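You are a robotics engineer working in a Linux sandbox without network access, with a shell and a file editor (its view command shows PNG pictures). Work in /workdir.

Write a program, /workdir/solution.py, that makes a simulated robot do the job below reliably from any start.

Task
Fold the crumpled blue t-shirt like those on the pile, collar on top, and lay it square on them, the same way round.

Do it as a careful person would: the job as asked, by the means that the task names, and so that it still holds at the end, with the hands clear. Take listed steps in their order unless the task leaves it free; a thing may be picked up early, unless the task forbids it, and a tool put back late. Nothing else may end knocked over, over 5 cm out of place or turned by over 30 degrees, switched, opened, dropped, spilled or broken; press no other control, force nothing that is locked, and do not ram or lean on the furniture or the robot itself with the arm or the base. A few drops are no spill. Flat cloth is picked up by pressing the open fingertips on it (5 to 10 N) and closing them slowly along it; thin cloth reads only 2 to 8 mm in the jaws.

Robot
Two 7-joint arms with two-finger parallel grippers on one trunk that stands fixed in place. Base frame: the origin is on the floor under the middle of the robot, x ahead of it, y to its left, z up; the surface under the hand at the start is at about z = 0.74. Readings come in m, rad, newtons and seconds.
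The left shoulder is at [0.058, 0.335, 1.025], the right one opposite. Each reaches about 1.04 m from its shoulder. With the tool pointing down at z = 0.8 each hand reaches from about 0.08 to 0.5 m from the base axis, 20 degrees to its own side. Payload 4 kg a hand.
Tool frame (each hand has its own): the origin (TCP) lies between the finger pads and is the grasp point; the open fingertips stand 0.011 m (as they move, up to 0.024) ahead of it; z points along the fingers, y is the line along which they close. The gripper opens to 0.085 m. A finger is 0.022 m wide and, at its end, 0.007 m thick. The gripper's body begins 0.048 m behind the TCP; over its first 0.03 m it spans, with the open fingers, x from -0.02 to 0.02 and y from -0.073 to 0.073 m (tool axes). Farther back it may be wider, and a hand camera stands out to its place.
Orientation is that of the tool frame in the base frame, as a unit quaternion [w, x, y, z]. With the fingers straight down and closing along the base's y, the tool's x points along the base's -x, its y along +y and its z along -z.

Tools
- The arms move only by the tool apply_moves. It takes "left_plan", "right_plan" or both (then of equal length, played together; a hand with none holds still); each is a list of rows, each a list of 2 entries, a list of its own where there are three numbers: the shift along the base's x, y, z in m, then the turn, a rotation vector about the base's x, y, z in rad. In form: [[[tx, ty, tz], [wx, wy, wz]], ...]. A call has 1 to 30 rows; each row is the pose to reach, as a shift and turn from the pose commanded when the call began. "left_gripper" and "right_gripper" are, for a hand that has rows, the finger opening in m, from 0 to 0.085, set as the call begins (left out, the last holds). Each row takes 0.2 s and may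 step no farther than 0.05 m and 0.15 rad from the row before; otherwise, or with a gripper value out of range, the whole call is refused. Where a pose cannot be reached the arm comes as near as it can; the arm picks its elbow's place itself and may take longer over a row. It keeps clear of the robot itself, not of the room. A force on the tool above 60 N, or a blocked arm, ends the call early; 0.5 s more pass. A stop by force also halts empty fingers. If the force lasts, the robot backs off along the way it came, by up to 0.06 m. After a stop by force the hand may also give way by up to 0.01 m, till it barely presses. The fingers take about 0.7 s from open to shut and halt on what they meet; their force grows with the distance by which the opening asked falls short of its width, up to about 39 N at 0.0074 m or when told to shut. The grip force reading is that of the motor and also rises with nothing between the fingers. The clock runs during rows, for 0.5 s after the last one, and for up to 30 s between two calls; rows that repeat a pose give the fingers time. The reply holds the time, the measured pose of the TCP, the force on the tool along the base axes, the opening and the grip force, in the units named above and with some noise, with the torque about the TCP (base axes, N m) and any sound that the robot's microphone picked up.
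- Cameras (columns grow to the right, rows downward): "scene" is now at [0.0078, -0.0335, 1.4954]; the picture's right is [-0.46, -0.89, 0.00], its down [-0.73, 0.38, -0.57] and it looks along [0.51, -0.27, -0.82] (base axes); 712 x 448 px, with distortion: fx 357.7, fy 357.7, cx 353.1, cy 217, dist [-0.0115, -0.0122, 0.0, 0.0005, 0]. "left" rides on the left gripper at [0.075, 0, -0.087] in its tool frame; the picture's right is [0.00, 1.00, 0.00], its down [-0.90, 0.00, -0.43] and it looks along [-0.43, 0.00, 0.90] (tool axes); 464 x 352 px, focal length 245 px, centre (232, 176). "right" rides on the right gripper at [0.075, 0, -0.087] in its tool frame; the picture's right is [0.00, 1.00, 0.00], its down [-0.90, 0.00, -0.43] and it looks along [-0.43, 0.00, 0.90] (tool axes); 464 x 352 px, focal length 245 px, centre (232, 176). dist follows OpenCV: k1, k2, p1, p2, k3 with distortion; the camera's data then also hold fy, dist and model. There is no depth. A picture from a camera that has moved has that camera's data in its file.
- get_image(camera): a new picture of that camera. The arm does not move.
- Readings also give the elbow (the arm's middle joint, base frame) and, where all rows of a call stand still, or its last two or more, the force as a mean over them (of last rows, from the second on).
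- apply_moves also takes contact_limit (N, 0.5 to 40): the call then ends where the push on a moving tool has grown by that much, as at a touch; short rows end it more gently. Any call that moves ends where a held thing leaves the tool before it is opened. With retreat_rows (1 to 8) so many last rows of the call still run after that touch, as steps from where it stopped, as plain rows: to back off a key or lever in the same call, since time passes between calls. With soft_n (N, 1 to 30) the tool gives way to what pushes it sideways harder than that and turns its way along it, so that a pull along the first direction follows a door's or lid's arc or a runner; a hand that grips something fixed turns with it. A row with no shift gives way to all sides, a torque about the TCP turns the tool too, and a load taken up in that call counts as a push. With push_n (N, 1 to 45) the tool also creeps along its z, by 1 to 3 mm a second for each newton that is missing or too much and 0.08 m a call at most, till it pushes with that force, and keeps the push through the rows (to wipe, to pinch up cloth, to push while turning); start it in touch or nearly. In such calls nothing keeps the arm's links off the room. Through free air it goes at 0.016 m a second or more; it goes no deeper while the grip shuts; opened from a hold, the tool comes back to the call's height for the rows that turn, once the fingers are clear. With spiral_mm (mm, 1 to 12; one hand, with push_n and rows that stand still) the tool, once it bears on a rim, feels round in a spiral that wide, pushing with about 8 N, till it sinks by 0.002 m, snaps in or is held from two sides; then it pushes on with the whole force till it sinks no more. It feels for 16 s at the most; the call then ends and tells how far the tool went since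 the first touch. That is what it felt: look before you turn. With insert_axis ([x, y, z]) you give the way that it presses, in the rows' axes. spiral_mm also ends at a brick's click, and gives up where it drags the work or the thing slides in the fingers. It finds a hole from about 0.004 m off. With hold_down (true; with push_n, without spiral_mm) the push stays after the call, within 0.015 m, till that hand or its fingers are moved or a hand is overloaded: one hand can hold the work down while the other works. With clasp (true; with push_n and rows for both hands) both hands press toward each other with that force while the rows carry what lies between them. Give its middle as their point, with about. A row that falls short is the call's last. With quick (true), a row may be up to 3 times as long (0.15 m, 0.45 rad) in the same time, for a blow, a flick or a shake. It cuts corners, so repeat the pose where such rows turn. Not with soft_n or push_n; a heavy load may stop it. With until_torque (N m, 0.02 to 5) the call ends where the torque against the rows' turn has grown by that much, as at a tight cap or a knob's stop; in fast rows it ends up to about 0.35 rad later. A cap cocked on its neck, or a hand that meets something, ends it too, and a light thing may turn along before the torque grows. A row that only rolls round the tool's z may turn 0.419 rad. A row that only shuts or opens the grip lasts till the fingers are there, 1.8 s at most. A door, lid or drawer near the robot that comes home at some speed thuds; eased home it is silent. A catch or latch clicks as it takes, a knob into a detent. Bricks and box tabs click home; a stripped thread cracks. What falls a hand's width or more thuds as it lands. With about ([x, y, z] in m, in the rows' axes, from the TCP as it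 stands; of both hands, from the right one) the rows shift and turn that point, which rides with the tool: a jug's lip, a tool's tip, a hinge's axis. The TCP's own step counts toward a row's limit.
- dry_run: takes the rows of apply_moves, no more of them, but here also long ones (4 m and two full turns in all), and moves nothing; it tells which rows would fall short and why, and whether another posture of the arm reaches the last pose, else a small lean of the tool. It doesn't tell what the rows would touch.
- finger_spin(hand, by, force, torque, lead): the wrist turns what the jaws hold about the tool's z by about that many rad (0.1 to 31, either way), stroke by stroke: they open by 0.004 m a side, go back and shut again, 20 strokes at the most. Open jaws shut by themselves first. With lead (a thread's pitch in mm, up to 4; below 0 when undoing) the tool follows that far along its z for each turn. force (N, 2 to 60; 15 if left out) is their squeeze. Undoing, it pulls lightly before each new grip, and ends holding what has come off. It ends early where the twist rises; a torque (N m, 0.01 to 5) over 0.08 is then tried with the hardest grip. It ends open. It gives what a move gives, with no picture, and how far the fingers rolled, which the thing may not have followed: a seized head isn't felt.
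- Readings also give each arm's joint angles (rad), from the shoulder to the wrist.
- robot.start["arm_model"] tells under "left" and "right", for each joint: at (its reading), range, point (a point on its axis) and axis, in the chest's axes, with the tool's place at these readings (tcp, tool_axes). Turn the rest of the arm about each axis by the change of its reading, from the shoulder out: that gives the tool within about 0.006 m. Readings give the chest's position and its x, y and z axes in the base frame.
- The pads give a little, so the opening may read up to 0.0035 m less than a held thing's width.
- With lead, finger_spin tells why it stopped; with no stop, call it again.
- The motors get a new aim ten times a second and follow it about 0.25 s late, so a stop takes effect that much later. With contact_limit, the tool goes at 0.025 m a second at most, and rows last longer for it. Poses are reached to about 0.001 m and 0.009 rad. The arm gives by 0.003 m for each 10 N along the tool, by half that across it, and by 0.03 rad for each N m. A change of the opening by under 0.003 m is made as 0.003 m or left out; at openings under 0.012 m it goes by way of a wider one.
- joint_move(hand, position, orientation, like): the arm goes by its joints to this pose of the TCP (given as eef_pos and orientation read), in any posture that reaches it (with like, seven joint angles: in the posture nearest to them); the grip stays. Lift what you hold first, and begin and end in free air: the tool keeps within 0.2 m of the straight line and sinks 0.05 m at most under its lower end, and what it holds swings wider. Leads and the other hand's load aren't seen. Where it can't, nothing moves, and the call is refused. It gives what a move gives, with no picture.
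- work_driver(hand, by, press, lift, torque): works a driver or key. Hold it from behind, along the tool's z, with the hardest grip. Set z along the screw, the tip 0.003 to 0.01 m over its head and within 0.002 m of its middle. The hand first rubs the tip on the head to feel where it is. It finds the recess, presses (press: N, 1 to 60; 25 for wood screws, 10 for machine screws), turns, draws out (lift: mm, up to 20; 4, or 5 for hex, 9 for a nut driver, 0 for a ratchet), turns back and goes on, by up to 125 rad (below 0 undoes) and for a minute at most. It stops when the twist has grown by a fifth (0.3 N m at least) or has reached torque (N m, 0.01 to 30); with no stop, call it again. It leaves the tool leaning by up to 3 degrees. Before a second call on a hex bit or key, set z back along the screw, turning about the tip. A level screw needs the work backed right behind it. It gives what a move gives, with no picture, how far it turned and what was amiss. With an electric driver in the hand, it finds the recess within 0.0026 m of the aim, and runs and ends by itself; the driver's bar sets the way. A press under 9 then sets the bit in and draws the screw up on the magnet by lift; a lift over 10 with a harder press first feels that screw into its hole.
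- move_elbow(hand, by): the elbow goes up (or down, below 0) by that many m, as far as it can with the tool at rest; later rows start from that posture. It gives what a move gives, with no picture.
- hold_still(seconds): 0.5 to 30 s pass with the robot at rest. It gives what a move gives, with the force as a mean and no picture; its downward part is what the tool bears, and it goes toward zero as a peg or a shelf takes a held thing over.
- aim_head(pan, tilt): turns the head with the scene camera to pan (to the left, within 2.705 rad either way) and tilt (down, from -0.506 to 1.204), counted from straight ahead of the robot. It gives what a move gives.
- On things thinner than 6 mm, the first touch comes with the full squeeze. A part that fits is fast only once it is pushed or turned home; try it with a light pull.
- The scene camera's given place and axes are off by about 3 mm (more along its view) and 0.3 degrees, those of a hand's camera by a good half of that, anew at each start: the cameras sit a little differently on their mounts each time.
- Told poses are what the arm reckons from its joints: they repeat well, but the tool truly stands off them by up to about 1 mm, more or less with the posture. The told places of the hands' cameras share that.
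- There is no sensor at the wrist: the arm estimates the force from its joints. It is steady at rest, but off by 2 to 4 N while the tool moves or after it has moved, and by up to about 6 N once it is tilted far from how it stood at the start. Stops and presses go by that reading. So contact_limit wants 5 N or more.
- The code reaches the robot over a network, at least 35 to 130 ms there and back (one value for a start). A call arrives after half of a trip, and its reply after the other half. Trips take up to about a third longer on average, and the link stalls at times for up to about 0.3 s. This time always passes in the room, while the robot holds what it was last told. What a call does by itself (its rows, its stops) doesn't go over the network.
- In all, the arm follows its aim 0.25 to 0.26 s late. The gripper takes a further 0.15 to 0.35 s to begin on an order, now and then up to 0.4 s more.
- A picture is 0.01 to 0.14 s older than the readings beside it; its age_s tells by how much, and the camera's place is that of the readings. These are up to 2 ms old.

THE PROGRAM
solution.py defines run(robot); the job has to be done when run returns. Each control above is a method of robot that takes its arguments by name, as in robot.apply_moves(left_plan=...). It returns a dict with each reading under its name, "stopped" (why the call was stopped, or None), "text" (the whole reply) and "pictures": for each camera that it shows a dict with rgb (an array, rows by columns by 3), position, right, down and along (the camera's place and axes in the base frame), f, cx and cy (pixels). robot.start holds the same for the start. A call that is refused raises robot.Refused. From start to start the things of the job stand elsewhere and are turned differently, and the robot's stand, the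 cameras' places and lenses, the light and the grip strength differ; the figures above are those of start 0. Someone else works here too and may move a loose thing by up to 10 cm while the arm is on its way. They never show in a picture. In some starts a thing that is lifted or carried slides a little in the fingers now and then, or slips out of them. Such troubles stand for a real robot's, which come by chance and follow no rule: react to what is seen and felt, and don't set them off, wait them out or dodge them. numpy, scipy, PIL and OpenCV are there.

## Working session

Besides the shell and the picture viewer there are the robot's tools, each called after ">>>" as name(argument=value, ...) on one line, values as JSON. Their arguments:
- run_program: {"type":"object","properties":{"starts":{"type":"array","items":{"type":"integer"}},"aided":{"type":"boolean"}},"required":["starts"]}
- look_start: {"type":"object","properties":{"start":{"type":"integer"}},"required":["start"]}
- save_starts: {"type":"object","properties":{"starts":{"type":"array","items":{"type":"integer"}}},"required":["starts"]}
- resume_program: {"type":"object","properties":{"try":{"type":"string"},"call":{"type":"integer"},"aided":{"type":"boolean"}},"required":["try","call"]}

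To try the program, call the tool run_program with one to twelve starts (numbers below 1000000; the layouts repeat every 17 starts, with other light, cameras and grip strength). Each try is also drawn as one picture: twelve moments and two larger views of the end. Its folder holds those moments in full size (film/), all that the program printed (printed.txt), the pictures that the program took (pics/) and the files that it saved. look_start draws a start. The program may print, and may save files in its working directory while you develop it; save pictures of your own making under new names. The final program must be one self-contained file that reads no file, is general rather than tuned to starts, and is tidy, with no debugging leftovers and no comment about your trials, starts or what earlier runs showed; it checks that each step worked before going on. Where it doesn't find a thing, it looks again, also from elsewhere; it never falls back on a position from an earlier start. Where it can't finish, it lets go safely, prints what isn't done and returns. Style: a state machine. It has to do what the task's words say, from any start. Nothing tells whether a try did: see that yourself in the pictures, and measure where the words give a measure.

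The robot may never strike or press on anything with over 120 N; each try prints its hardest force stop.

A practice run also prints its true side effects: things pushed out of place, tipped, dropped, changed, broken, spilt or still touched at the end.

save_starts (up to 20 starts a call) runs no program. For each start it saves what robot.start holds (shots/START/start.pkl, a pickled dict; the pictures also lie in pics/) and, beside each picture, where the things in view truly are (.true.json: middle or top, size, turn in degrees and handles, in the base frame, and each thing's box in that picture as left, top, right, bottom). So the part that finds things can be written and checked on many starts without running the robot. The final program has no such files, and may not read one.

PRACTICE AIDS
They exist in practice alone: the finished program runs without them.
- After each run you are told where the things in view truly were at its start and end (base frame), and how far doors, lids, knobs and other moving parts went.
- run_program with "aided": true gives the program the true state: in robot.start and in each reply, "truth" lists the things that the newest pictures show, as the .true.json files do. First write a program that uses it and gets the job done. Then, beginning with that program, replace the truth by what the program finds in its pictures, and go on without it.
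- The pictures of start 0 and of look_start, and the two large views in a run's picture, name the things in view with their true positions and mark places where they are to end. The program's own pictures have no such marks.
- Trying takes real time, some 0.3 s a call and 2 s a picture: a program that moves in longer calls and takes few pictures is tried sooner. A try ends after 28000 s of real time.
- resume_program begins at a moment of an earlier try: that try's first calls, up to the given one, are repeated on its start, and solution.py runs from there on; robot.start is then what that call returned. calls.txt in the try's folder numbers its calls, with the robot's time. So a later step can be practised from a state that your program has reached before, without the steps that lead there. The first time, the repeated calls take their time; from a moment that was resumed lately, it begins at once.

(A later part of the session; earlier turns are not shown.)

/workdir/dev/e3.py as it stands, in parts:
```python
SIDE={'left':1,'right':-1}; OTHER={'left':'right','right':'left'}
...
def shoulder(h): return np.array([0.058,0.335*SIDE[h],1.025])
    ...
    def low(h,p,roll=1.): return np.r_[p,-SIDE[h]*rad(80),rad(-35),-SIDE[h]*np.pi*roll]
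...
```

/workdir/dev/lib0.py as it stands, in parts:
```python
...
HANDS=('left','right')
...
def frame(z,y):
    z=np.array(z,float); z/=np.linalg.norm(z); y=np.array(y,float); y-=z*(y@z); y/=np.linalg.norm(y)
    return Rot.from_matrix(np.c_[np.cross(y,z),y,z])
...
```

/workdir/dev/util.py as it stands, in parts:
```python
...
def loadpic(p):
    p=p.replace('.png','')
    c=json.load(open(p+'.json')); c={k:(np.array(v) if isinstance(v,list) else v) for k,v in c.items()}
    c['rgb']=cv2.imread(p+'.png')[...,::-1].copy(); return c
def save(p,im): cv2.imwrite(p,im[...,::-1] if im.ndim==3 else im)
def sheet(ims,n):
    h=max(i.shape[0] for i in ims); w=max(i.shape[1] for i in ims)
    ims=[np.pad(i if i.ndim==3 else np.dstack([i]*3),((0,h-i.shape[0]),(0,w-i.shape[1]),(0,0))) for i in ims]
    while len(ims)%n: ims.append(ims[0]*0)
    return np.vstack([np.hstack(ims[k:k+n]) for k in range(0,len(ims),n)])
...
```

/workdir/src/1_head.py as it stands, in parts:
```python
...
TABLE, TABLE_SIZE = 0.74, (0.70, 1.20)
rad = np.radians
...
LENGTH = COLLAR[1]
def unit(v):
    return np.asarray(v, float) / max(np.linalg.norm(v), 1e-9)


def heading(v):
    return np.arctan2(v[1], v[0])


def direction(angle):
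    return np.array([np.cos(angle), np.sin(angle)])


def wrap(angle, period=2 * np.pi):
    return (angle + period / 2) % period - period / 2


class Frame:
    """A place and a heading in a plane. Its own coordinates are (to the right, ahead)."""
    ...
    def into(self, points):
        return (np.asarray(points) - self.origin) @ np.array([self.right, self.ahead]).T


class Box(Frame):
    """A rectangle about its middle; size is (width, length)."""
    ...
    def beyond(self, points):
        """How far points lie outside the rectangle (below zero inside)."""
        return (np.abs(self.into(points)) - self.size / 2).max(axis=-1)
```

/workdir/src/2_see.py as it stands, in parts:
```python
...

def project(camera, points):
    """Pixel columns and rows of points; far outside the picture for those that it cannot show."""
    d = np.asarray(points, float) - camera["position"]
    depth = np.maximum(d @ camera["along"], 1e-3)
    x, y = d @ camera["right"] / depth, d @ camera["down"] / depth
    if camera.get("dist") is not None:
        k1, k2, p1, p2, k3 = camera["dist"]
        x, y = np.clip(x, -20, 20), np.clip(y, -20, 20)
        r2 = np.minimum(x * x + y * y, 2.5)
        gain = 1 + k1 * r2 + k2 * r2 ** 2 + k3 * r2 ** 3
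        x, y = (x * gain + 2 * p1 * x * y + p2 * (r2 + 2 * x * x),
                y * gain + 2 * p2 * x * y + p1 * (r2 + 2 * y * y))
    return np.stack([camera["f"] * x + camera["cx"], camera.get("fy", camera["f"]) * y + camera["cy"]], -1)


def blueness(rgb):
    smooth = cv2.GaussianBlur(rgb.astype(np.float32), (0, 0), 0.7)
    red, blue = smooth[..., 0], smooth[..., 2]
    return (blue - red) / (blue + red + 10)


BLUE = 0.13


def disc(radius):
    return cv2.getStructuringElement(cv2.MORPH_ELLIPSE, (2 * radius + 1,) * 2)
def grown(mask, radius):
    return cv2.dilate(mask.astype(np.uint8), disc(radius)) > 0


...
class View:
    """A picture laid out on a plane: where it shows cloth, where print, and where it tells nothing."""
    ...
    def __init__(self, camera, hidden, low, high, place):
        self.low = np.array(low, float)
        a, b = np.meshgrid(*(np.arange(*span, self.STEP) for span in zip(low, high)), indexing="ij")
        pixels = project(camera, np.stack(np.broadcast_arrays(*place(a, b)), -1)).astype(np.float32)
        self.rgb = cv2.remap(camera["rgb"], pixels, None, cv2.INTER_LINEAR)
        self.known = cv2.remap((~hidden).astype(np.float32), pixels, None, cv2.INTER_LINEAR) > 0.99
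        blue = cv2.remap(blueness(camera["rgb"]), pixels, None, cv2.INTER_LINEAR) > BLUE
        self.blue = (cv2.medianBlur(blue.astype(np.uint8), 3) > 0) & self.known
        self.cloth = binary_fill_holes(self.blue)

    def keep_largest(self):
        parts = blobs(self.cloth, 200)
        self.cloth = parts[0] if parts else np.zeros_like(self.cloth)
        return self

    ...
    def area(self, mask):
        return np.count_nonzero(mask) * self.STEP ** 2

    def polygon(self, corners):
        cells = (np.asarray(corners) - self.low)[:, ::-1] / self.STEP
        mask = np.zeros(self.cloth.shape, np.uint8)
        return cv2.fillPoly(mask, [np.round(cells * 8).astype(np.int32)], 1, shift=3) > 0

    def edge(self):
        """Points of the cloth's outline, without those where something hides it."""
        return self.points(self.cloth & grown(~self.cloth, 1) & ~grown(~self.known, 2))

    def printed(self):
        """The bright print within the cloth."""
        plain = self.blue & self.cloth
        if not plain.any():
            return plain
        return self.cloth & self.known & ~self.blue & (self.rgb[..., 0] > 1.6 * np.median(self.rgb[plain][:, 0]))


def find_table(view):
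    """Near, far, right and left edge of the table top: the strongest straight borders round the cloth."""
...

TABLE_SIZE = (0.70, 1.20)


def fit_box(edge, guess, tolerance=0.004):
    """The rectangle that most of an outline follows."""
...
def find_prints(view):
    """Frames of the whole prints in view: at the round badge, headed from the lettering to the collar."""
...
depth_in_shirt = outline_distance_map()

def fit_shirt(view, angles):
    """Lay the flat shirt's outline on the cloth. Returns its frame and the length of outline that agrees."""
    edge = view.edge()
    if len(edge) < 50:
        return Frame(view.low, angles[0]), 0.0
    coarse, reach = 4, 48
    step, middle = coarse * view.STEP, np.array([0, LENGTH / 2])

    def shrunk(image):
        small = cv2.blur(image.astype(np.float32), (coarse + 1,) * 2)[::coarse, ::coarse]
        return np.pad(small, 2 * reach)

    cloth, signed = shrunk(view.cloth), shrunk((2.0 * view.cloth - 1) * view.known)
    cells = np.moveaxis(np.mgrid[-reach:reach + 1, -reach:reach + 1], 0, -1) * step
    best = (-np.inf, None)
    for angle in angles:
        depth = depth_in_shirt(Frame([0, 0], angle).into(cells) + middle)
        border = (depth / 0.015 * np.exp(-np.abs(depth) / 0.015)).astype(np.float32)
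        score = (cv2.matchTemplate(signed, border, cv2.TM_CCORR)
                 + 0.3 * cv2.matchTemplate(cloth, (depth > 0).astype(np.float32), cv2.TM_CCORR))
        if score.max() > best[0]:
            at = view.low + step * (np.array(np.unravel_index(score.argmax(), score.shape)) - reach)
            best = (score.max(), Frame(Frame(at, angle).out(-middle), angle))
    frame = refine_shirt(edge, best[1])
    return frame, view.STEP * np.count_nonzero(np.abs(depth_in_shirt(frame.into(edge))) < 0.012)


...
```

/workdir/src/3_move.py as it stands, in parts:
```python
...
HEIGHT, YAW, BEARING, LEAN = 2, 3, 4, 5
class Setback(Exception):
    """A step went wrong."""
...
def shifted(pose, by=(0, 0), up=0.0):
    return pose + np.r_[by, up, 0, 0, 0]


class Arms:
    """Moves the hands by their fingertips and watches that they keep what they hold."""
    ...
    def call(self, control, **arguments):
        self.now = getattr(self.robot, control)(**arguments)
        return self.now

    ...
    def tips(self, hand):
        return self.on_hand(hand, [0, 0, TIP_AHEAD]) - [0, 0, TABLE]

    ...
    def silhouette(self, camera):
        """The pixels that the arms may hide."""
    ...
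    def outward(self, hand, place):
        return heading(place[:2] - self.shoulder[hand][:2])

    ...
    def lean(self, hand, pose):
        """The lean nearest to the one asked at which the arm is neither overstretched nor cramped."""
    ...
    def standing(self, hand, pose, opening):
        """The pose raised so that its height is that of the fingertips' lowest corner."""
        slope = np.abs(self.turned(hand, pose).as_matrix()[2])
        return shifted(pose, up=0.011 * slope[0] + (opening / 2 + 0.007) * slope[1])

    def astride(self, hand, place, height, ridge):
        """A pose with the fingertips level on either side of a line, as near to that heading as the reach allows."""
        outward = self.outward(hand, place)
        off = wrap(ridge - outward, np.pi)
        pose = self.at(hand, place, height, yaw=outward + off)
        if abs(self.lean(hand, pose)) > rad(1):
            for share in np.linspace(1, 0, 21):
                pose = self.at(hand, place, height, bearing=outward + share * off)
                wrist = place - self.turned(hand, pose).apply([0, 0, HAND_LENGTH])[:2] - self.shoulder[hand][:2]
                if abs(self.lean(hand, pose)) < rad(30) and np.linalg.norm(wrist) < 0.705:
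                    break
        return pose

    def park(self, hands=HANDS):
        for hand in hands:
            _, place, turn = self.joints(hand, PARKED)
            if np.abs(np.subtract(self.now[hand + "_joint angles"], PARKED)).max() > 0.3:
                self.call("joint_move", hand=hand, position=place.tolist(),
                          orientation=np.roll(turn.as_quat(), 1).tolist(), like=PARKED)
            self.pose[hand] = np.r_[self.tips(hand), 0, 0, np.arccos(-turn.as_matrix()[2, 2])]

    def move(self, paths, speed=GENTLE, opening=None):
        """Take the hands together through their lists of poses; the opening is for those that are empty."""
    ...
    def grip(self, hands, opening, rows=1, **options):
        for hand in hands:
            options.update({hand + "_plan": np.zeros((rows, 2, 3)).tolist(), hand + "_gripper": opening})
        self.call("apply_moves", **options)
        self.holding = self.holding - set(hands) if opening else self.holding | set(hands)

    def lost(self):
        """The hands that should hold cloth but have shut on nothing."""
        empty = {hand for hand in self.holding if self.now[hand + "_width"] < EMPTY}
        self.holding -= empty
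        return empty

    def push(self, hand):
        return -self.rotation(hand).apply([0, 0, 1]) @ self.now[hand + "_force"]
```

```bash
cd /workdir; python - <<'E'
s=open('src/2_see.py').read()
s=s.replace('''BLUE = 0.13


def disc''','''def draw_ball(mask, camera, centre, radius):
    sight = centre - camera["position"]
    if sight @ camera["along"] > max(1.5 * radius, 0.45 * np.linalg.norm(sight)):
        across = unit(np.cross(sight, camera["down"]))
        rim = direction(rad(np.arange(0, 360, 30))).T @ [across, unit(np.cross(sight, across))]
        draw_hull(mask, camera, centre + radius * rim)


def draw_hull(mask, camera, points):
    cv2.fillConvexPoly(mask, cv2.convexHull(np.round(project(camera, points)).astype(np.int32)), 1)


def disc''')
s=s.replace('''    return (blue - red) / (blue + red + 10)
''','''    return (blue - red) / (blue + red + 10)
''')
s=s.replace('''def project(camera''','''BLUE, BLUISH = 0.10, 0.0                # blueness within the cloth, and at its very edge


def project(camera''',1)
s=s.replace('''        blue = cv2.remap(blueness(camera["rgb"]), pixels, None, cv2.INTER_LINEAR) > BLUE
        self.blue = (cv2.medianBlur(blue.astype(np.uint8), 3) > 0) & self.known
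''','''        blue = cv2.medianBlur(cv2.remap(blueness(camera["rgb"]), pixels, None, cv2.INTER_LINEAR), 3)
        self.blue = grown((blue > BLUE) & self.known, 2) & (blue > BLUISH) & self.known
''')
s=s.replace('''TABLE_SIZE = (0.70, 1.20)


''','')
i=s.index('def fit_shirt(')
s=s[:i]+'''class Shirt(Frame):
    """The shirt lying flat, about the middle of its hem; folds are its left, right and lower fold lines."""

    def __init__(self, origin, angle, folds=(-1, 1, -1)):
        super().__init__(origin, angle)
        self.folds = np.array(folds, float)

    def depth(self, points):
        own = self.into(points)
        left, right, lower = self.folds
        return np.minimum.reduce([depth_in_shirt(own), own[:, 0] - left, right - own[:, 0], own[:, 1] - lower])

    def folded(self, left=-1, right=1, lower=-1):
        return Shirt(self.origin, self.angle, (left, right, lower))

    def fitted(self, edge):
        """The same shirt, shifted, turned and with its folds adjusted to follow most of an outline."""
        def misfit(change):
            p = guess + change
            return np.r_[Shirt(p[:2], p[2], p[3:]).depth(edge), 0.05 * change]

        guess, change = np.r_[self.origin, self.angle, self.folds], np.zeros(6)
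        for scale in (0.015, 0.005):
            change = least_squares(misfit, change, loss="cauchy", f_scale=scale, x_scale=0.02).x
        p = guess + change
        return Shirt(p[:2], p[2], p[3:])

    def agreement(self, edge):
        """The length of outline that follows the shirt's."""
        return View.STEP * np.count_nonzero(np.abs(self.depth(edge)) < 0.012)

    def box(self):
        left, right, lower = np.maximum(self.folds, [-1, -1, 0])
        return Box(self.out([(left + right) / 2, (lower + LENGTH) / 2]), self.angle, (right - left, LENGTH - lower))


def find_shirt(view, angles, folds=(-1, 1, -1)):
    """Lay the shirt's outline on the cloth, headed near one of these angles."""
    coarse, reach = 4, 48
    step, middle = coarse * view.STEP, np.array([0, LENGTH / 2])

    def shrunk(image):
        small = cv2.blur(image.astype(np.float32), (coarse + 1,) * 2)[::coarse, ::coarse]
        return np.pad(small, 2 * reach)

    cloth, signed = shrunk(view.cloth & view.known), shrunk((2.0 * view.cloth - 1) * view.known)
    cells = np.mgrid[-reach:reach + 1, -reach:reach + 1].reshape(2, -1).T * step
    best, most = None, -np.inf
    for angle in angles:
        shirt = Shirt(Frame([0, 0], angle).out(-middle), angle, folds)
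        depth = shirt.depth(cells).reshape(2 * reach + 1, -1)
        border = (depth / 0.015 * np.exp(-np.abs(depth) / 0.015)).astype(np.float32)
        score = (cv2.matchTemplate(signed, border, cv2.TM_CCORR)
                 + 0.3 * cv2.matchTemplate(cloth, (depth > 0).astype(np.float32), cv2.TM_CCORR))
        if score.max() > most:
            at = view.low + step * (np.array(np.unravel_index(score.argmax(), score.shape)) - reach)
            best, most = Shirt(at + shirt.origin, angle, folds), score.max()
    return best.fitted(view.edge())


def find_corner(view, expected, outward):
    """The cloth's outermost point near where a corner should be, or None."""
    points = view.points(view.cloth & view.known)
    points = points[np.linalg.norm(points - expected, axis=1) < 0.1]
    if len(points) < 20:
        return None
    out = points @ unit(outward)
    rim = points[out > out.max() - 0.004]
    return rim[np.argmin(np.linalg.norm(rim - expected, axis=1))]


def find_lowest(pictures, around):
    """The lowest point of hanging cloth that all the pictures (camera, hidden pixels) show, or None."""
    span = np.arange(-0.15, 0.15, 0.005)
    cells = np.stack(np.meshgrid(around[0] + span, around[1] + span, TABLE + 0.2 + span, indexing="ij"), -1)
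    solid = np.ones(cells.shape[:3], bool)
    for camera, hidden in pictures:
        blue = ((blueness(camera["rgb"]) > BLUE) & ~hidden).astype(np.uint8)
        solid[solid] = map_coordinates(blue, project(camera, cells[solid]).T[::-1], order=0) > 0
    parts, _ = label(solid)
    sizes = np.bincount(parts[solid], minlength=1)
    if sizes.max() < 40:
        return None
    body = cells[parts == sizes.argmax()]
    lowest = np.sort(body[:, 2])[3]
    return np.r_[body[body[:, 2] < lowest + 0.04, :2].mean(0), lowest - TABLE]


def nearest_to_lines(starts, ends):
    across = [np.eye(3) - np.outer(unit(b - a), unit(b - a)) for a, b in zip(starts, ends)]
    return np.linalg.solve(sum(across), sum(m @ a for m, a in zip(across, starts)))


'''
open('src/2_see.py','w').write(s)
E
cat > dev/t1.py <<'E'
from util import *
import glob,time
exec(open('../src/1_head.py').read()+open('../src/2_see.py').read()+open('draw.py').read())
ims=[]; d='../runs/004_start6/pics/'
for f in ['045','065','085']:
    c=loadpic(d+f+'_scene'); v=View(c,np.zeros(c['rgb'].shape[:2],bool),(0.2,-0.15),(1,0.75),lambda a,b:(a,b,0.743)).keep_largest()
    t=time.time(); F=find_shirt(v,rad(np.arange(0,360,8))); print(f,F.agreement(v.edge()),time.time()-t); ims.append(draw(v,[F]))
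save('/tmp/t.png',sheet(ims,3))
for a,b in (('021_scene','022_left'),('030_scene','031_right')):
    P=[loadpic(d+x) for x in (a,b)]; t=time.time(); print(find_lowest([(c,np.zeros(c['rgb'].shape[:2],bool)) for c in P],(0.54,0.16)),time.time()-t)
E
cat > dev/draw.py <<'E'

def draw(v,shapes=(),pts=(),k=2):
    im=v.rgb.copy(); im[~v.known]//=2; im=cv2.resize(im,None,fx=k,fy=k,interpolation=cv2.INTER_CUBIC)
    P=(np.argwhere(np.ones(im.shape[:2]))-(k-1)/2)*v.STEP/k+v.low
    for s in shapes:
        m=((s.depth(P) if isinstance(s,Shirt) else -s.beyond(P))>0).reshape(im.shape[:2]); im[m&grown(~m,1)]=(255,0,0) if isinstance(s,Shirt) else (255,255,0)
    e=np.round((v.edge()-v.low)/v.STEP*k).astype(int); im[e[:,0],e[:,1]]=(0,255,0)
    for p in pts: cv2.circle(im,tuple(np.round((p[:2]-v.low)[::-1]/v.STEP*k).astype(int).tolist()),3,(255,0,255),-1)
    return im[::-1,::-1].copy()
E
cd dev; python t1.py
```

```text
045 0.995 0.26186442375183105
065 1.4725 0.29943394660949707
085 1.36 0.3014345169067383
[0.54255319 0.19306576 0.185     ] 0.053296566009521484
[0.54197778 0.2174     0.25      ] 0.057971954345703125
```

View /tmp/t.png

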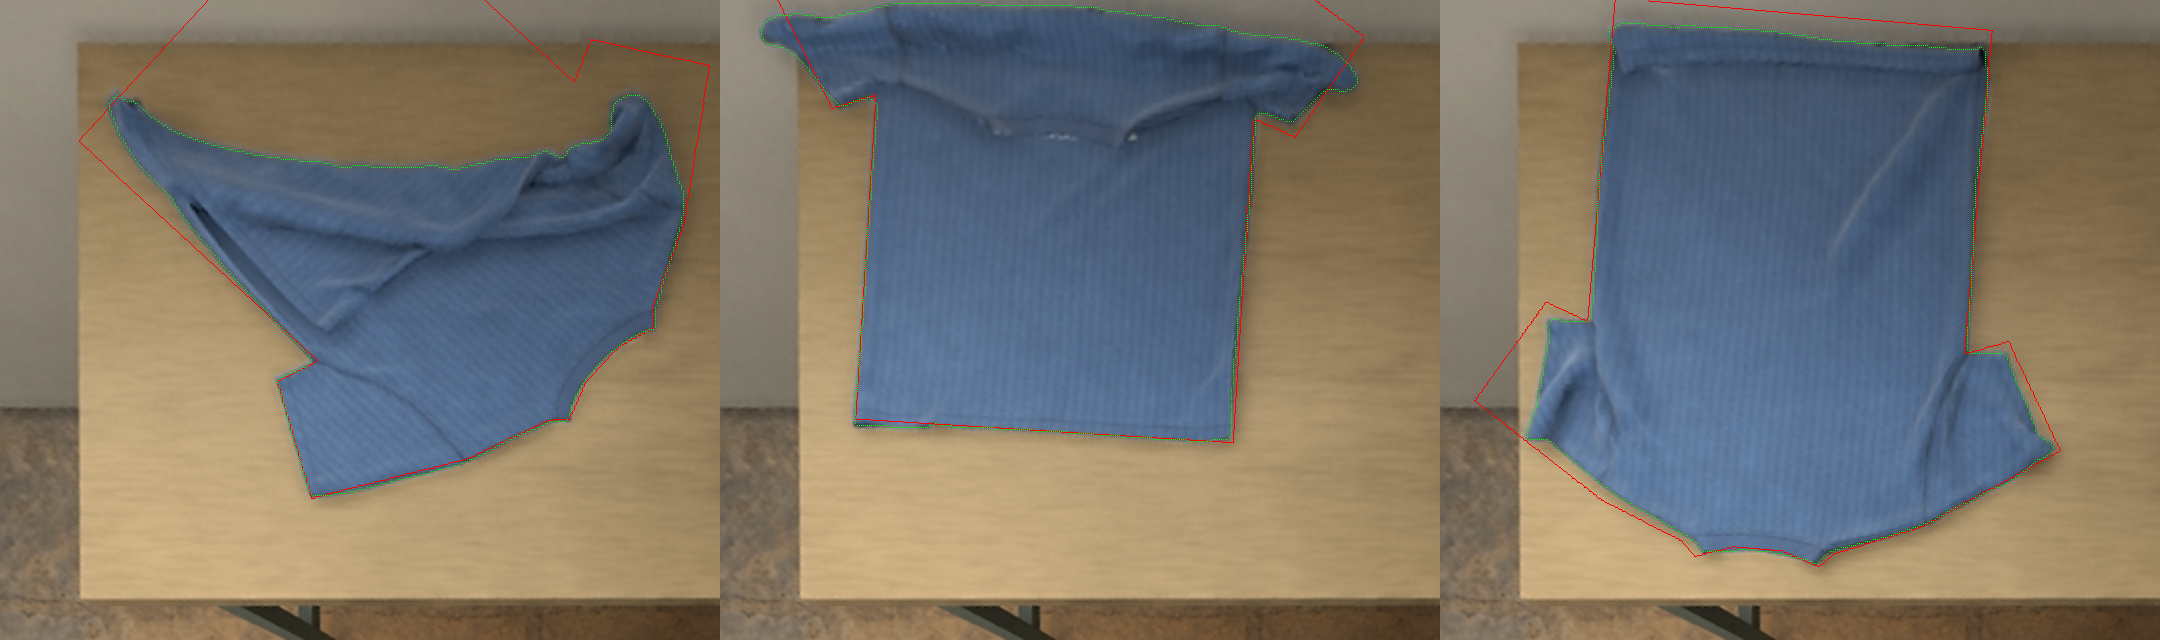

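```bash
cd /workdir; cat > src/4_bench.py <<'E'
# ---------------------------------------------------------------- the workplace

class LookAgain(Exception):
    """Nothing is spoilt yet: the step can begin anew."""


class Bench:
    """What is known of the table and the pile, and views of the shirt on it."""

    def __init__(self, arms):
        self.arms = arms
        self.correction = Rotation.identity()
        self.near, self.far, self.right, self.left = 0.2, 1.25, -1.25, 0.9
        self.pile, self.badge, self.pile_height = None, None, 0.03

    def flat(self, camera, hidden, height):
        return View(camera, hidden, (self.near - 0.08, self.right - 0.03), (self.far + 0.03, self.left + 0.08),
                    lambda x, y: (x, y, TABLE + height))

    def picture(self, name="scene"):
        """A camera's picture and the pixels that the arms hide in it."""
        camera = dict(self.arms.picture(name))
        for key in ("position", "right", "down", "along"):
            camera[key] = np.array(camera[key], float)
            if name == "scene" and key != "position":
                camera[key] = self.correction.apply(camera[key])
        return camera, self.arms.silhouette(camera)

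    def without_pile(self, camera, hidden):
        mask = hidden.astype(np.uint8)
        corners = np.array([[*c, TABLE + z] for c in self.pile.corners(0.015) for z in (0, self.pile_height + 0.005)])
        ahead = (corners - camera["position"]) @ camera["along"] > 0.03
        if ahead.sum() > 2:
            draw_hull(mask, camera, corners[ahead])
        return camera, mask > 0

    def survey(self):
        for pan, tilt in ((-0.15, 0.93), (-0.6, 0.93), (0.4, 0.93), (0, 0.7)):
            self.arms.call("aim_head", pan=pan, tilt=tilt)
            picture = self.picture()
            if find_prints(self.flat(*picture, self.pile_height)):
                break
        else:
            raise Setback("no pile in sight")
        near, far, right, left = find_table(self.flat(*picture, 0))
        self.arms.call("aim_head", pan=0.6 * float(heading([near + far, right + left + 0.3])), tilt=0.93)
        camera, hidden = self.picture()
        table = find_table(self.flat(camera, hidden, 0))
        badges = find_prints(self.flat(camera, hidden, self.pile_height))
        if not badges:
            raise Setback("no pile in sight")
        seen = np.r_[badges[0].origin, TABLE + self.pile_height] - camera["position"]
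        self.measure_pile(badges[0], np.sign((right + left) / 2 - badges[0].origin[1]))
        measured = np.r_[self.badge.origin, TABLE + self.pile_height] - camera["position"]
        self.correction = Rotation.from_rotvec(np.cross(unit(seen), unit(measured)))
        self.near, self.far, self.right, self.left = table
        log('SURVEY', table, 'badge', self.badge, 'pile', self.pile, self.pile_height, np.degrees(self.correction.as_rotvec()))  #dbg

    def from_above(self, hand, frame, aside=0.0):
        """A picture by a hand's camera, straight down on a place."""
        pose = self.arms.at(hand, frame.origin + [0, aside], 0.33, yaw=frame.angle, bearing=frame.angle, lean=rad(25))
        if abs(self.arms.lean(hand, pose) - pose[LEAN]) > rad(1):
            pose[BEARING] = (frame.angle + self.arms.outward(hand, pose)) / 2
        self.arms.move({hand: [shifted(pose, -0.04 * frame.ahead)]}, BRISK, opening=WIDE)
        self.arms.call("hold_still", seconds=0.5)
        return self.picture(hand)

    def measure_pile(self, guess, inward):
        """Two close looks give the badge's place and height, which also true up the scene camera."""
        hand = nearer_hand(guess.origin)
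        pictures, sights = [], []
        for aside in (0.0, 0.2, 0.12, 0.28):
            picture = self.from_above(hand, guess, inward * aside)
            badge = nearest_print(self.flat(*picture, self.pile_height), guess)
            show('close', self.flat(*picture, self.pile_height))  #dbg
            if badge:
                pictures.append(picture)
                sights.append(np.r_[badge.origin, TABLE + self.pile_height])
            if len(sights) == 2:
                break
        self.arms.park()
        if len(sights) < 2:
            raise Setback("the pile does not show from close by")
        place = nearest_to_lines([camera["position"] for camera, _ in pictures], sights)
        view = self.flat(*pictures[0], place[2] - TABLE)
        badge = nearest_print(view, guess)
        if badge is None or np.linalg.norm(badge.origin - place[:2]) > 0.004 or not 0.01 < place[2] - TABLE < 0.1:
            raise Setback("the looks at the pile disagree")
        self.pile_height, self.badge = place[2] - TABLE, badge
        outline = Box(badge.out([0, 0.02]), badge.angle, (1.2 * HEM[0], LENGTH / 2))
        edge = self.flat(*pictures[0], self.pile_height - 0.01).edge()
        self.pile = fit_box(edge[np.abs(outline.beyond(edge)) < 0.03], outline)
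        show('pile', self.flat(*pictures[0], self.pile_height - 0.01), [self.pile])  #dbg

    def follow_pile(self, picture):
        """Notice if someone has moved the pile."""
        badge = nearest_print(self.flat(*picture, self.pile_height), self.badge)
        moved = badge is not None and np.linalg.norm(badge.origin - self.badge.origin) > 0.008
        if moved:
            log('PILE MOVED', self.badge, badge)  #dbg
            self.pile = Box(badge.out(self.badge.into(self.pile.origin)),
                            self.pile.angle + badge.angle - self.badge.angle, self.pile.size)
            self.badge = badge
        return moved

    def look(self, height=0.003, up_to=np.inf):
        """The shirt as it lies on the table, leaving out all that is farther ahead than up_to."""
        picture = self.picture()
        self.follow_pile(picture)
        view = self.flat(*self.without_pile(*picture), height)
        beyond = view.low[0] + view.STEP * np.arange(len(view.known)) > up_to
        view.known[beyond] = view.cloth[beyond] = False
        if len(view.keep_largest().edge()) < 40:
            raise Setback("the shirt is not in sight")
        return view

    def free_span(self):
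        """The right and left end of the table's free part."""
        pile = self.pile.corners()[:, 1]
        return max((self.right, pile.min()), (pile.max(), self.left), key=np.ptp)

    def hanging_place(self):
        right, left = self.free_span()
        return np.array([0.54, min(max(0.0, right + 0.3), left - 0.26)])

    def lowest_height(self, place):
        """How high over the table the cloth that hangs over a place ends; None if it is out of the picture."""
        view = View(*self.without_pile(*self.picture()), (-0.05, place[1] - 0.2), (0.6, place[1] + 0.2),
                    lambda z, y: (place[0], y, TABLE + z)).keep_largest()
        points = view.points(view.cloth)
        if len(points): log('   hangs', self.arms.now['time_s'], points[0, 0], points[points[:, 0] < points[0, 0] + 0.04, 1].mean())  #dbg
        return points[:, 0].min() if len(points) else None


def nearer_hand(place):
    return "left" if place[1] > 0 else "right"


def nearest_print(view, expected):
    for badge in find_prints(view):
        whole = view.known[view.polygon(Box(badge.out([0, -0.025]), badge.angle, (0.18, 0.16)).corners())].all()
        if whole and np.linalg.norm(badge.origin - expected.origin) < 0.14 and abs(wrap(badge.angle - expected.angle)) < 0.7:
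            return badge
    return None


E
```

```text
(no output)
```

```bash
cd /workdir; python - <<'E'
s=open('src/4_bench.py').read()
s=s.replace('''    def look(self, height=0.003, up_to=np.inf):
        """The shirt as it lies on the table, leaving out all that is farther ahead than up_to."""''','''    def look(self, height=0.003, up_to=None):
        """The shirt as it lies on the table, leaving out all that is ahead of the frame up_to."""''')
s=s.replace('''        beyond = view.low[0] + view.STEP * np.arange(len(view.known)) > up_to
        view.known[beyond] = view.cloth[beyond] = False
''','''        if up_to:
            beyond = view.polygon(up_to.out([[-2, 0], [2, 0], [2, 2], [-2, 2]]))
            view.known[beyond] = view.cloth[beyond] = False
''')
open('src/4_bench.py','w').write(s)
s=open('src/2_see.py').read()
s=s.replace('''    def printed(self):''','''    def differs(self, other):
        changed = (self.cloth != other.cloth) & (self.blue != other.blue) & self.known & other.known
        return self.area(~grown(~changed, 3)) > 0.001

    def printed(self):''')
open('src/2_see.py','w').write(s)
E
cat > src/5_unfold.py <<'E'
# ---------------------------------------------------------------- the job

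def draped(length, tautness=0.035):
    """How far ahead of and above the line where cloth leaves the table a hand holds this length of it."""
    return tautness * np.arcsinh(length / tautness), np.hypot(length, tautness) - tautness


class Job:
    """A state machine: each state looks, checks what the one before achieved, acts and returns the next."""

    def __init__(self, robot):
        self.arms = Arms(robot)
        self.bench = Bench(self.arms)
        self.hem_hand = self.sleeve_hand = None
        self.way = 0            # the sign of y toward which the collar points while the shirt is folded
        self.regrasps = 0
        self.held = {}          # where on the flat shirt each hand holds it
        self.cleanly_held = False
        self.shirt = None

    # ------------------------------------------------------------ handling

    def pinch(self, spots, seen, level=0.002, opening=0.05):
        """Pinch up flat cloth; spots gives each hand its place and the heading of the ridge to raise there."""
        arms = self.arms
        poses = {hand: arms.standing(hand, arms.astride(hand, place, level, ridge), opening)
                 for hand, (place, ridge) in spots.items()}
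        arms.move({hand: [shifted(pose, up=0.08)] for hand, pose in poses.items()}, BRISK, opening)
        snap(*spots)  #dbg
        if seen and seen.differs(self.bench.look()):
            raise LookAgain("the shirt has moved")
        force = float(np.clip(7 + np.mean([arms.push(hand) for hand in spots]), 4, 11))
        arms.move({hand: [pose] for hand, pose in poses.items()})
        arms.grip(spots, opening, rows=2, push_n=force)
        arms.grip(spots, 0, push_n=force)
        snap(*spots)  #dbg
        if arms.lost():
            raise LookAgain("the fingers caught no cloth")

    def let_go(self, hands=HANDS, away=(0, 0), opening=0.04):
        """Open, stroke away level so that the edge falls that way, and rise."""
        arms = self.arms
        arms.grip(hands, opening)
        snap('scene', *hands)  #dbg
        arms.move({hand: [shifted(arms.pose[hand], away), shifted(arms.pose[hand], away, up=0.12)] for hand in hands})

    def beside(self, hand, aside, height):
        """The hand pointing at the hanging cloth from its own side."""
        place = self.bench.hanging_place() + [0, SIDE[hand] * aside]
        return self.arms.at(hand, place, height, yaw=self.arms.outward(hand, place) + SIDE[hand] * rad(90), lean=rad(55))

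    def under(self, hand, place, height):
        """The hand with its camera below, clear of cloth that hangs into the fingers."""
        return self.arms.at(hand, place, height, yaw=SIDE[hand] * rad(100), bearing=-SIDE[hand] * rad(80), lean=rad(55))

    def waiting(self, hand):
        return self.under(hand, self.bench.hanging_place() + [-0.04, SIDE[hand] * 0.16], 0.13)

    def hoist(self, holder, first, height):
        """Draw the cloth straight up off the table, which keeps it from swinging, and bring the other hand under it."""
        taker, place = OTHER[holder], self.bench.hanging_place()
        self.arms.move({holder: [first, self.arms.at(holder, place, 0.45), self.arms.at(holder, place, height)],
                        taker: [self.beside(taker, 0.22, 0.33), self.beside(taker, 0.22, 0.3), self.waiting(taker)]},
                       BRISK, opening=WIDE)

    # ------------------------------------------------------------ states: shaking out

    def survey(self):
        self.arms.park()
        self.bench.survey()
        self.way = min((1, -1), key=lambda way: abs(self.hem_line(way)))
        self.sleeve_hand, self.hem_hand = HANDS[::self.way]
        return self.pick_up

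    def hem_line(self, way):
        right, left = self.bench.free_span()
        return max(right + 0.05, left - LENGTH - 0.025) if way > 0 else left - 0.035

    def pick_up(self):
        """Lift the shirt by a sleeve if one lies open, else by its middle."""
        arms, view = self.arms, self.bench.look()
        sleeve = self.open_sleeve(view, rad(np.arange(0, 360, 8)))
        if sleeve:
            hand, height, self.regrasps = self.sleeve_hand, 0.94, 1
            self.pinch({hand: sleeve[0]}, view)
        else:
            inner = cv2.distanceTransform(view.cloth.astype(np.uint8), cv2.DIST_L2, 5)
            place = view.points(inner == inner.max())[0]
            place[0] = np.clip(place[0] - 0.02, self.bench.near + 0.03, self.bench.far - 0.1)
            hand = self.hem_hand if SIDE[self.hem_hand] * place[1] > -0.5 else self.sleeve_hand
            height, self.regrasps = 0.7, 0
            if view.area(view.cloth) > 0.09 or not self.pluck(hand, place, view):
                self.pinch({hand: (place, arms.outward(hand, place))}, None, level=0.012, opening=0.06)
        arms.move({hand: [shifted(arms.pose[hand], up=0.15), self.beside(hand, 0.03, 0.35)]}, BRISK)
        self.hoist(hand, arms.pose[hand], height)
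        return self.take_lowest

    def pluck(self, hand, place, seen):
        """Take hold of the top of a heap."""
        arms = self.arms
        arms.move({hand: [arms.at(hand, place, 0.18)]}, BRISK, WIDE)
        if seen.differs(self.bench.look()):
            raise LookAgain("the shirt has moved")
        arms.move({hand: [arms.at(hand, place, 0.04)]})
        arms.grip([hand], 0)
        return not arms.lost()

    def open_sleeve(self, view, angles):
        """The spot at which to pinch a sleeve that lies flat, and the shirt that fits it; or None."""
        shirt = find_shirt(view, angles)
        show('sleeve', view, [shirt]); log('sleeve fit', shirt, shirt.agreement(view.edge()))  #dbg
        for side in sorted(([1, 1], [-1, 1]), key=lambda side: shirt.out(TIP * side)[0]):
            tip, edge = shirt.out(TIP * side), view.edge()
            corner = find_corner(view, tip, side[0] * shirt.right)
            if corner is None:
                continue
            log('   tip off', corner - tip, shirt.agreement(edge[np.linalg.norm(edge - tip, axis=1) < 0.12]))  #dbg
            if shirt.agreement(edge) > 0.55 and np.linalg.norm(corner - tip) < 0.035 and self.on_table(corner):
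                return (corner - side[0] * 0.035 * shirt.right, heading(shirt.right)), shirt
        return None

    def on_table(self, place):
        bench = self.bench
        return bench.near - 0.015 < place[0] < min(bench.far - 0.08, 0.9) and bench.right < place[1] < bench.left + 0.005

    def take_lowest(self):
        """The lowest point of a hanging shirt is a corner, and from a corner it is the opposite one."""
        arms, bench = self.arms, self.bench
        (holder,), place = arms.holding, bench.hanging_place()
        taker = OTHER[holder]
        for bite in (0.018, 0.018, 0.028, 0.04):
            self.set_hanging_height(holder, place)
            tip = find_lowest([bench.without_pile(*bench.picture(name)) for name in ("scene", taker)], place)
            log('LOWEST', tip, 'holder', arms.tips(holder))  #dbg
            if tip is None:
                arms.move({holder: [shifted(arms.pose[holder], up=-0.03)]})
                continue
            inward = direction(self.waiting(taker)[BEARING])
            grasp = self.under(taker, tip[:2] + 0.018 * inward, tip[2] + bite)
            below = shifted(grasp, up=max(-0.045, 0.11 - grasp[HEIGHT]))
            arms.move({taker: [shifted(below, -0.09 * inward), below, grasp]})
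            arms.grip([taker], 0)
            snap('scene', taker)  #dbg
            if not arms.lost():
                break
            arms.move({taker: [shifted(grasp, -0.09 * inward), self.waiting(taker)]}, opening=WIDE)
        if len(arms.holding) < 2:
            raise Setback("could not take the lowest corner")
        self.regrasps += 1
        length = np.linalg.norm(arms.tips(holder) - arms.tips(taker))
        log('LENGTH', length, self.regrasps)  #dbg
        if self.regrasps > 1 and length > 0.85 * np.linalg.norm(TIP + HEM):
            return self.spread
        if self.regrasps > 5:
            raise Setback("the shirt does not come undone")
        aside = min(0.15, 0.35 * length)
        arms.move({holder: [shifted(arms.pose[holder], up=-0.06), self.beside(holder, aside, 0.35)],
                   taker: [self.under(taker, place + [0, SIDE[taker] * aside], 0.25), self.beside(taker, aside, 0.4)]},
                  BRISK)
        arms.grip([holder], WIDE)
        self.hoist(taker, arms.pose[taker], 0.92)
        return self.take_lowest

    def set_hanging_height(self, holder, place):
        for _ in range(4):
            lowest = self.bench.lowest_height(place)
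            change = -0.25 if lowest is None else 0.175 - lowest
            if abs(change) < 0.035:
                return
            height = np.clip(self.arms.pose[holder][HEIGHT] + change, 0.38, 1.03)
            self.arms.move({holder: [self.arms.at(holder, place, height)]})
        if lowest is None:
            raise Setback("nothing hangs from the hand")

    def spread(self):
        """Held by a hem corner and the opposite sleeve, the shirt lays its other sleeve flat; take that one."""
        arms, bench = self.arms, self.bench
        span = np.linalg.norm(arms.tips("left") - arms.tips("right")) - 0.035
        middle, x = np.mean(bench.free_span()), max(bench.near, 0.32)
        upper = max(HANDS, key=lambda hand: arms.tips(hand)[2])

        def across(hand, x, height, share=1.0):
            return arms.at(hand, np.array([x, middle + SIDE[hand] * share * span / 2]), height)

        halfway = {hand: across(hand, 0.54, 0.8 if hand == upper else 0.5, 0.7) for hand in HANDS}
        halfway[OTHER[upper]][YAW] -= SIDE[upper] * rad(90)
        arms.move({hand: [halfway[hand], across(hand, 0.48, 0.62)] for hand in HANDS}, BRISK)
        snap('scene')  #dbg
        arms.move({hand: [across(hand, x, 0.56), across(hand, x + 0.17, 0.41), across(hand, x + 0.46, 0.12, 0.95)]
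                   for hand in HANDS}, 0.3)
        view = bench.look(up_to=Frame([x + 0.34, 0], 0))
        sleeve = self.open_sleeve(view, rad(np.r_[110:170:6, -110:-170:-6]))
        if sleeve is None or np.sign(sleeve[1].ahead[1]) != self.way:
            arms.move({hand: [across(hand, x + 0.48, 0.06, 0.85)] for hand in HANDS})
            self.let_go()
            arms.park()
            return self.pick_up
        self.let_go([self.sleeve_hand])
        self.pinch({self.sleeve_hand: sleeve[0]}, None)
        self.held = {self.hem_hand: HEM + [-0.03, 0.03], self.sleeve_hand: TIP + [-0.035, 0]}
        self.cleanly_held = False
        return self.lay_out

E
```

```text
(no output)
```

```bash
cd /workdir; python - <<'E'
s=open('src/3_move.py').read()
s=s.replace('''        off = wrap(ridge - outward, np.pi)
''','''        off = wrap(ridge - outward / 2, np.pi) - outward / 2
''')
open('src/3_move.py','w').write(s)
E
cat > src/6_fold.py <<'E'
    # ------------------------------------------------------------ states: folding

    def raise_flap(self, starts, crease):
        """The first half of a fold: up to over the crease, a frame that heads the way the flap goes."""
        paths = {}
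        for hand, start in starts.items():
            reach = -crease.into(start)[1]
            paths[hand] = [self.carried(hand, start + ahead * crease.ahead, up)
                           for ahead, up in ((0.008, 0.025), (0.75 * reach, 0.75 * reach + 0.015),
                                             (reach, 0.75 * reach + 0.02))]
        self.arms.move(paths)

    def lower_flap(self, starts, crease, level, stroke):
        """The second half: down a slope, so that the cloth is neither dragged nor left slack."""
        paths = {}
        for hand, start in starts.items():
            reach = -crease.into(start)[1]
            end = start + 2 * reach * crease.ahead
            paths[hand] = [self.carried(hand, end - short * crease.ahead, level + up)
                           for short, up in ((0.7 * reach, 0.7 * reach + 0.005), (0.02, 0.02), (0, 0))]
        self.arms.move(paths)
        snap('scene', *starts)  #dbg
        self.let_go(list(starts), stroke * crease.ahead, opening=0.03)
        self.arms.park()

    def carried(self, hand, place, height, turn=0.0):
        """A pose that keeps the held cloth headed as it is."""
        arms = self.arms
        return arms.standing(hand, arms.at(hand, place, height, yaw=arms.pose[hand][YAW] + turn), 0.03)

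    def lay_out(self):
        """Hang the shirt by one side, lay it away from the robot and fold the held side back over it."""
        arms, bench, far = self.arms, self.bench, np.array([self.way, 1])
        half, crease_x = bench.pile.size[0] / 2, max(0.80, bench.near + 0.52)
        plan = Shirt([crease_x - half, self.hem_line(self.way)], self.way * np.pi / 2)
        tip_x, lift, lay = plan.origin[0] - TIP[0], {}, {}
        for hand, point in self.held.items():
            x, y = plan.out(point * far)
            y += self.way * V['stretch'] * (hand == self.sleeve_hand)  #dbg
            yaw = arms.pose[hand][YAW] if self.cleanly_held else 0.0
            top = x - tip_x + 0.05
            lift[hand] = [arms.at(hand, (arms.tips(hand)[:2] + [0.6, y]) / 2, 0.25, yaw),
                          arms.at(hand, np.array([0.5, y]), top - 0.12, yaw),
                          arms.at(hand, np.array([max(tip_x - 0.04, 0.28), y]), top, yaw)]
            lay[hand] = []
            for touching in np.linspace(tip_x + 0.05, crease_x - 0.09, 4):
                ahead, up = draped(x - touching)
                lay[hand].append(arms.at(hand, np.array([touching + ahead, y]), up, yaw))
        arms.move(lift, 0.3)
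        arms.call("hold_still", seconds=0.5)
        snap('scene')  #dbg
        arms.move(lay)
        view = bench.look(up_to=Frame([crease_x - 0.13, 0], 0))
        self.shirt = find_shirt(view, plan.angle + rad([-8, 0, 8]))
        show('midlay', view, [self.shirt]); log('MIDLAY', plan, self.shirt, self.shirt.agreement(view.edge()), 'print', view.area(view.printed()))  #dbg
        if np.abs(self.shirt.out(OUTLINE) - plan.out(OUTLINE)).max() > 0.1:
            self.shirt = plan
        crease = Frame(self.shirt.out([self.way * half, 0]), self.shirt.angle + self.way * np.pi / 2)
        self.lower_flap({hand: self.shirt.out(point * far) for hand, point in self.held.items()}, crease, 0.012, 0.0)
        return self.take_near_side

    def take_near_side(self):
        """Pinch the near corners: to fold them in if the shirt lies well and face down, else to turn it over."""
        view, half = self.bench.look(), self.bench.pile.size[0] / 2
        shirt = find_shirt(view, self.shirt.angle + rad(np.arange(-24, 25, 8)), (*sorted([self.way * half, -self.way]), -1))
        near = -self.way * shirt.right
        hem, tip = shirt.out(np.array([HEM, TIP]) * [-self.way, 1])
        corners = [find_corner(view, hem, near - shirt.ahead), find_corner(view, tip, near)]
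        show('side', view, [shirt], [c for c in corners if c is not None])  #dbg
        if shirt.agreement(view.edge()) < 0.7 or any(c is None or not self.on_table(c) for c in corners):
            raise Setback("the shirt does not lie open")
        flaw = np.abs(shirt.depth(view.edge())).max()
        crease_off = np.abs(shirt.folds[:2]).min() - half
        face_up = view.area(view.printed()) > 0.0003
        log('SIDE', shirt, 'flaw', flaw, 'crease off', crease_off, 'print', view.area(view.printed()), 'clean', self.cleanly_held, shirt.into(corners))  #dbg
        spots = {self.hem_hand: (corners[0] - 0.014 * near + 0.032 * shirt.ahead, heading(near)),
                 self.sleeve_hand: (corners[1] - 0.032 * near - 0.006 * shirt.ahead, heading(near))}
        if V['hem'] == 1: spots[self.hem_hand] = (corners[0] - 0.022 * near + 0.022 * shirt.ahead, heading(near - shirt.ahead))  #dbg
        if V['hem'] == 2: spots[self.hem_hand] = (corners[0] - 0.026 * near + 0.016 * shirt.ahead, heading(shirt.ahead))  #dbg
        self.pinch(spots, view, opening=V['opening'])
        self.shirt = shirt
        good = not face_up and flaw < 0.03 and abs(crease_off) < 0.02
        self.lays = getattr(self, 'lays', 0) + 1; good = good or (not face_up and self.lays > 2 and flaw < 0.07); self.lays > 4 and not good and stop()  #dbg
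        if good:
            return self.fold_near_side
        self.held = {hand: np.abs(shirt.into(spots[hand][0] + flat - corner))
                     for hand, flat, corner in zip(spots, (hem, tip), corners)}
        self.cleanly_held = True
        return self.lay_out

    def fold_near_side(self):
        arms, shirt, width = self.arms, self.shirt, self.bench.pile.size[0]
        far = np.abs(shirt.folds[:2]).min()
        near = (width / 2 + width - far) / 2
        pull = np.array([0.80 - shirt.out([self.way * far, 0])[0], 0])
        if pull[0] < -0.02:
            arms.move({hand: [shifted(arms.pose[hand], up=0.015),
                              self.carried(hand, arms.pose[hand][:2] + pull, 0.015)] for hand in HANDS})
            shirt.origin += pull
            snap('scene')  #dbg
        starts = {hand: arms.pose[hand][:2] for hand in HANDS}
        crease = Frame(shirt.out([-self.way * near, 0]), shirt.angle - self.way * np.pi / 2)
        self.raise_flap(starts, crease)
        snap('scene')  #dbg
        self.lower_flap(starts, crease, 0.014, V['stroke'])
        self.shirt = shirt.folded(*sorted([self.way * far, -self.way * near]))
        return self.fold_hem

    def inspect(self, height, what):
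        """Find the partly folded shirt again and make sure that it has the shape it should."""
        view = self.bench.look(height)
        shirt = find_shirt(view, self.shirt.angle + rad(np.arange(-24, 25, 8)), self.shirt.folds)
        depth = shirt.depth(view.edge())
        show(what, view, [shirt]); log('INSPECT', what, self.shirt, '->', shirt, 'out', -depth.min(), 'in', depth.max(), 'size', shirt.box().size)  #dbg
        if np.abs(depth).max() > 0.08:
            stop()  #dbg
            raise Setback(f"the {what} is not neat")
        self.shirt = shirt
        return view

    def fold_hem(self):
        arms, bench = self.arms, self.bench
        view = self.inspect(0.006, "strip")
        shirt = self.shirt
        sides = dict(zip(HANDS[::-1], shirt.folds[:2] + [0.04, -0.04]))
        ridges = {self.hem_hand: -self.way * rad(V['ridge']), self.sleeve_hand: -self.way * rad(60)}
        self.pinch({hand: (shirt.out([u, 0.022]), ridges[hand]) for hand, u in sides.items()}, view, 0.006, V['opening'])
        lower = LENGTH - bench.pile.size[1] - 0.015
        right, left = bench.free_span()
        crease_y = np.clip(-self.way * 0.06, right + 0.07, left - 0.07)
        pull = -max(self.way * (shirt.out([0, lower])[1] - crease_y), 0) * shirt.ahead
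        if np.linalg.norm(pull) > 0.04:
            lifted = {hand: arms.pose[hand][:2] + 0.03 * shirt.ahead for hand in HANDS}
            arms.move({hand: [self.carried(hand, place, 0.09), self.carried(hand, place + pull, 0.09)]
                       for hand, place in lifted.items()})
            shirt.origin += pull
        reach = lower - 0.022
        arms.move({hand: [self.carried(hand, shirt.out([u, lower - short * reach]), 0.75 * reach + 0.02)
                          for short in (0.25, 0)] for hand, u in sides.items()})
        view = bench.look(0.006, up_to=Frame(shirt.out([0, lower + 0.15]), shirt.angle + np.pi))
        show('midhem', view, [shirt]); log('MIDHEM', shirt, shirt.fitted(view.edge()))  #dbg
        seen = shirt.fitted(view.edge())
        shirt.origin += np.clip(seen.out([0, LENGTH]) - shirt.out([0, LENGTH]), -0.04, 0.04)
        self.lower_flap({hand: shirt.out([u, 0.022]) for hand, u in sides.items()},
                        Frame(shirt.out([0, lower]), shirt.angle), 0.022, V['stroke'])
        self.shirt = shirt.folded(*shirt.folds[:2], lower)
        return self.turn_over

E
cat > src/7_stack.py <<'E'
    # ------------------------------------------------------------ states: stacking

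    def turn_over(self):
        """Lift the packet by its folded edge and lay it, face up, toward the robot."""
        arms, bench = self.arms, self.bench
        view = self.inspect(0.012, "packet")
        packet, pile = self.shirt.box(), bench.pile
        width, length = packet.size
        bite = V['bite']
        across = {"right": 0.0} if V['hands'] == 1 else {"left": width / 2 - 0.035, "right": 0.035 - width / 2}
        self.pinch({hand: (packet.out([u, bite - length / 2]), heading(packet.right)) for hand, u in across.items()},
                   view, 0.012, 0.06)
        goal, level = pile, bench.pile_height
        if V['hands'] == 2 and np.linalg.norm(pile.out([-0.1, 0.2]) - arms.shoulder["left"][:2]) > 0.97:
            goal, level = Box([min(pile.origin[0], 0.66), pile.origin[1] + 0.36], pile.angle, pile.size), 0.0
        turn = wrap(goal.angle - packet.angle + np.pi)
        hanging = length - bite
        middle = packet.out([0, 0.05])
        near = -goal.size[1] / 2 + bite
        start = goal.out([0, near + hanging + 0.02])
        paths = {hand: [self.carried(hand, packet.out([u, bite - length / 2 + 0.01]), 0.04),
                        self.carried(hand, packet.out([u, 0.05]), 0.27)] for hand, u in across.items()}
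        for share in np.linspace(0, 1, 5):
            frame = Frame(middle + share * (start - middle), packet.angle + share * turn)
            for hand, u in across.items():
                paths[hand].append(self.carried(hand, frame.out([u, 0]), hanging + 0.08, share * turn))
        arms.move(paths)
        arms.call("hold_still", seconds=0.5)
        snap('scene', 'left')  #dbg
        paths = {hand: [self.carried(hand, goal.out([-u, near + hanging + 0.02]), level + hanging + 0.01)]
                 for hand, u in across.items()}
        for rest in np.linspace(hanging - 0.04, 0, 6):
            ahead, up = draped(rest, 0.05)
            for hand, u in across.items():
                paths[hand].append(self.carried(hand, goal.out([-u, near + rest - ahead]), level + 0.012 + up))
        arms.move(paths)
        snap('scene', *across)  #dbg
        self.let_go(list(across), -V['stroke'] * goal.ahead, 0.06)
        arms.park()
        return self.check

    def check(self):
        snap('scene'); self.bench.from_above('right', self.bench.pile); self.arms.park()  #dbg
        return None

    def withdraw(self):
        """Put down what is held, over the table's free part, and clear the hands."""
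        arms = self.arms
        high = [hand for hand in arms.holding if arms.tips(hand)[2] > 0.15]
        if high:
            place = np.array([self.bench.near + 0.25, np.mean(self.bench.free_span())])
            arms.move({hand: [arms.at(hand, place + [0, SIDE[hand] * 0.09], height, lean=rad(25))
                              for height in (max(arms.tips(hand)[2], 0.45), 0.14)] for hand in arms.holding}, 0.3)
        arms.grip(HANDS, 0.06)
        low = [hand for hand in HANDS if arms.tips(hand)[2] < 0.2]
        if low:
            arms.move({hand: [np.r_[arms.tips(hand) + [0, 0, 0.12], arms.pose[hand][YAW:]]] for hand in low})
        arms.park()


def run(robot):
    job = Job(robot)
    state = job.survey
    state = resume(job, state)  #dbg
    for _ in range(80):
        checkpoint(job, state)  #dbg
        try:
            state = state()
        except LookAgain as reason:
            print(f"{state.__name__}: {reason}")
            job.withdraw()
        except (Setback, robot.Refused) as reason:
            print(f"{state.__name__}: {reason}")
            log('SETBACK', reason); snap('scene'); setback()  #dbg
            job.withdraw()
            state = job.pick_up if job.way else job.survey
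        if state is None:
            return
E
```

```text
(no output)
```

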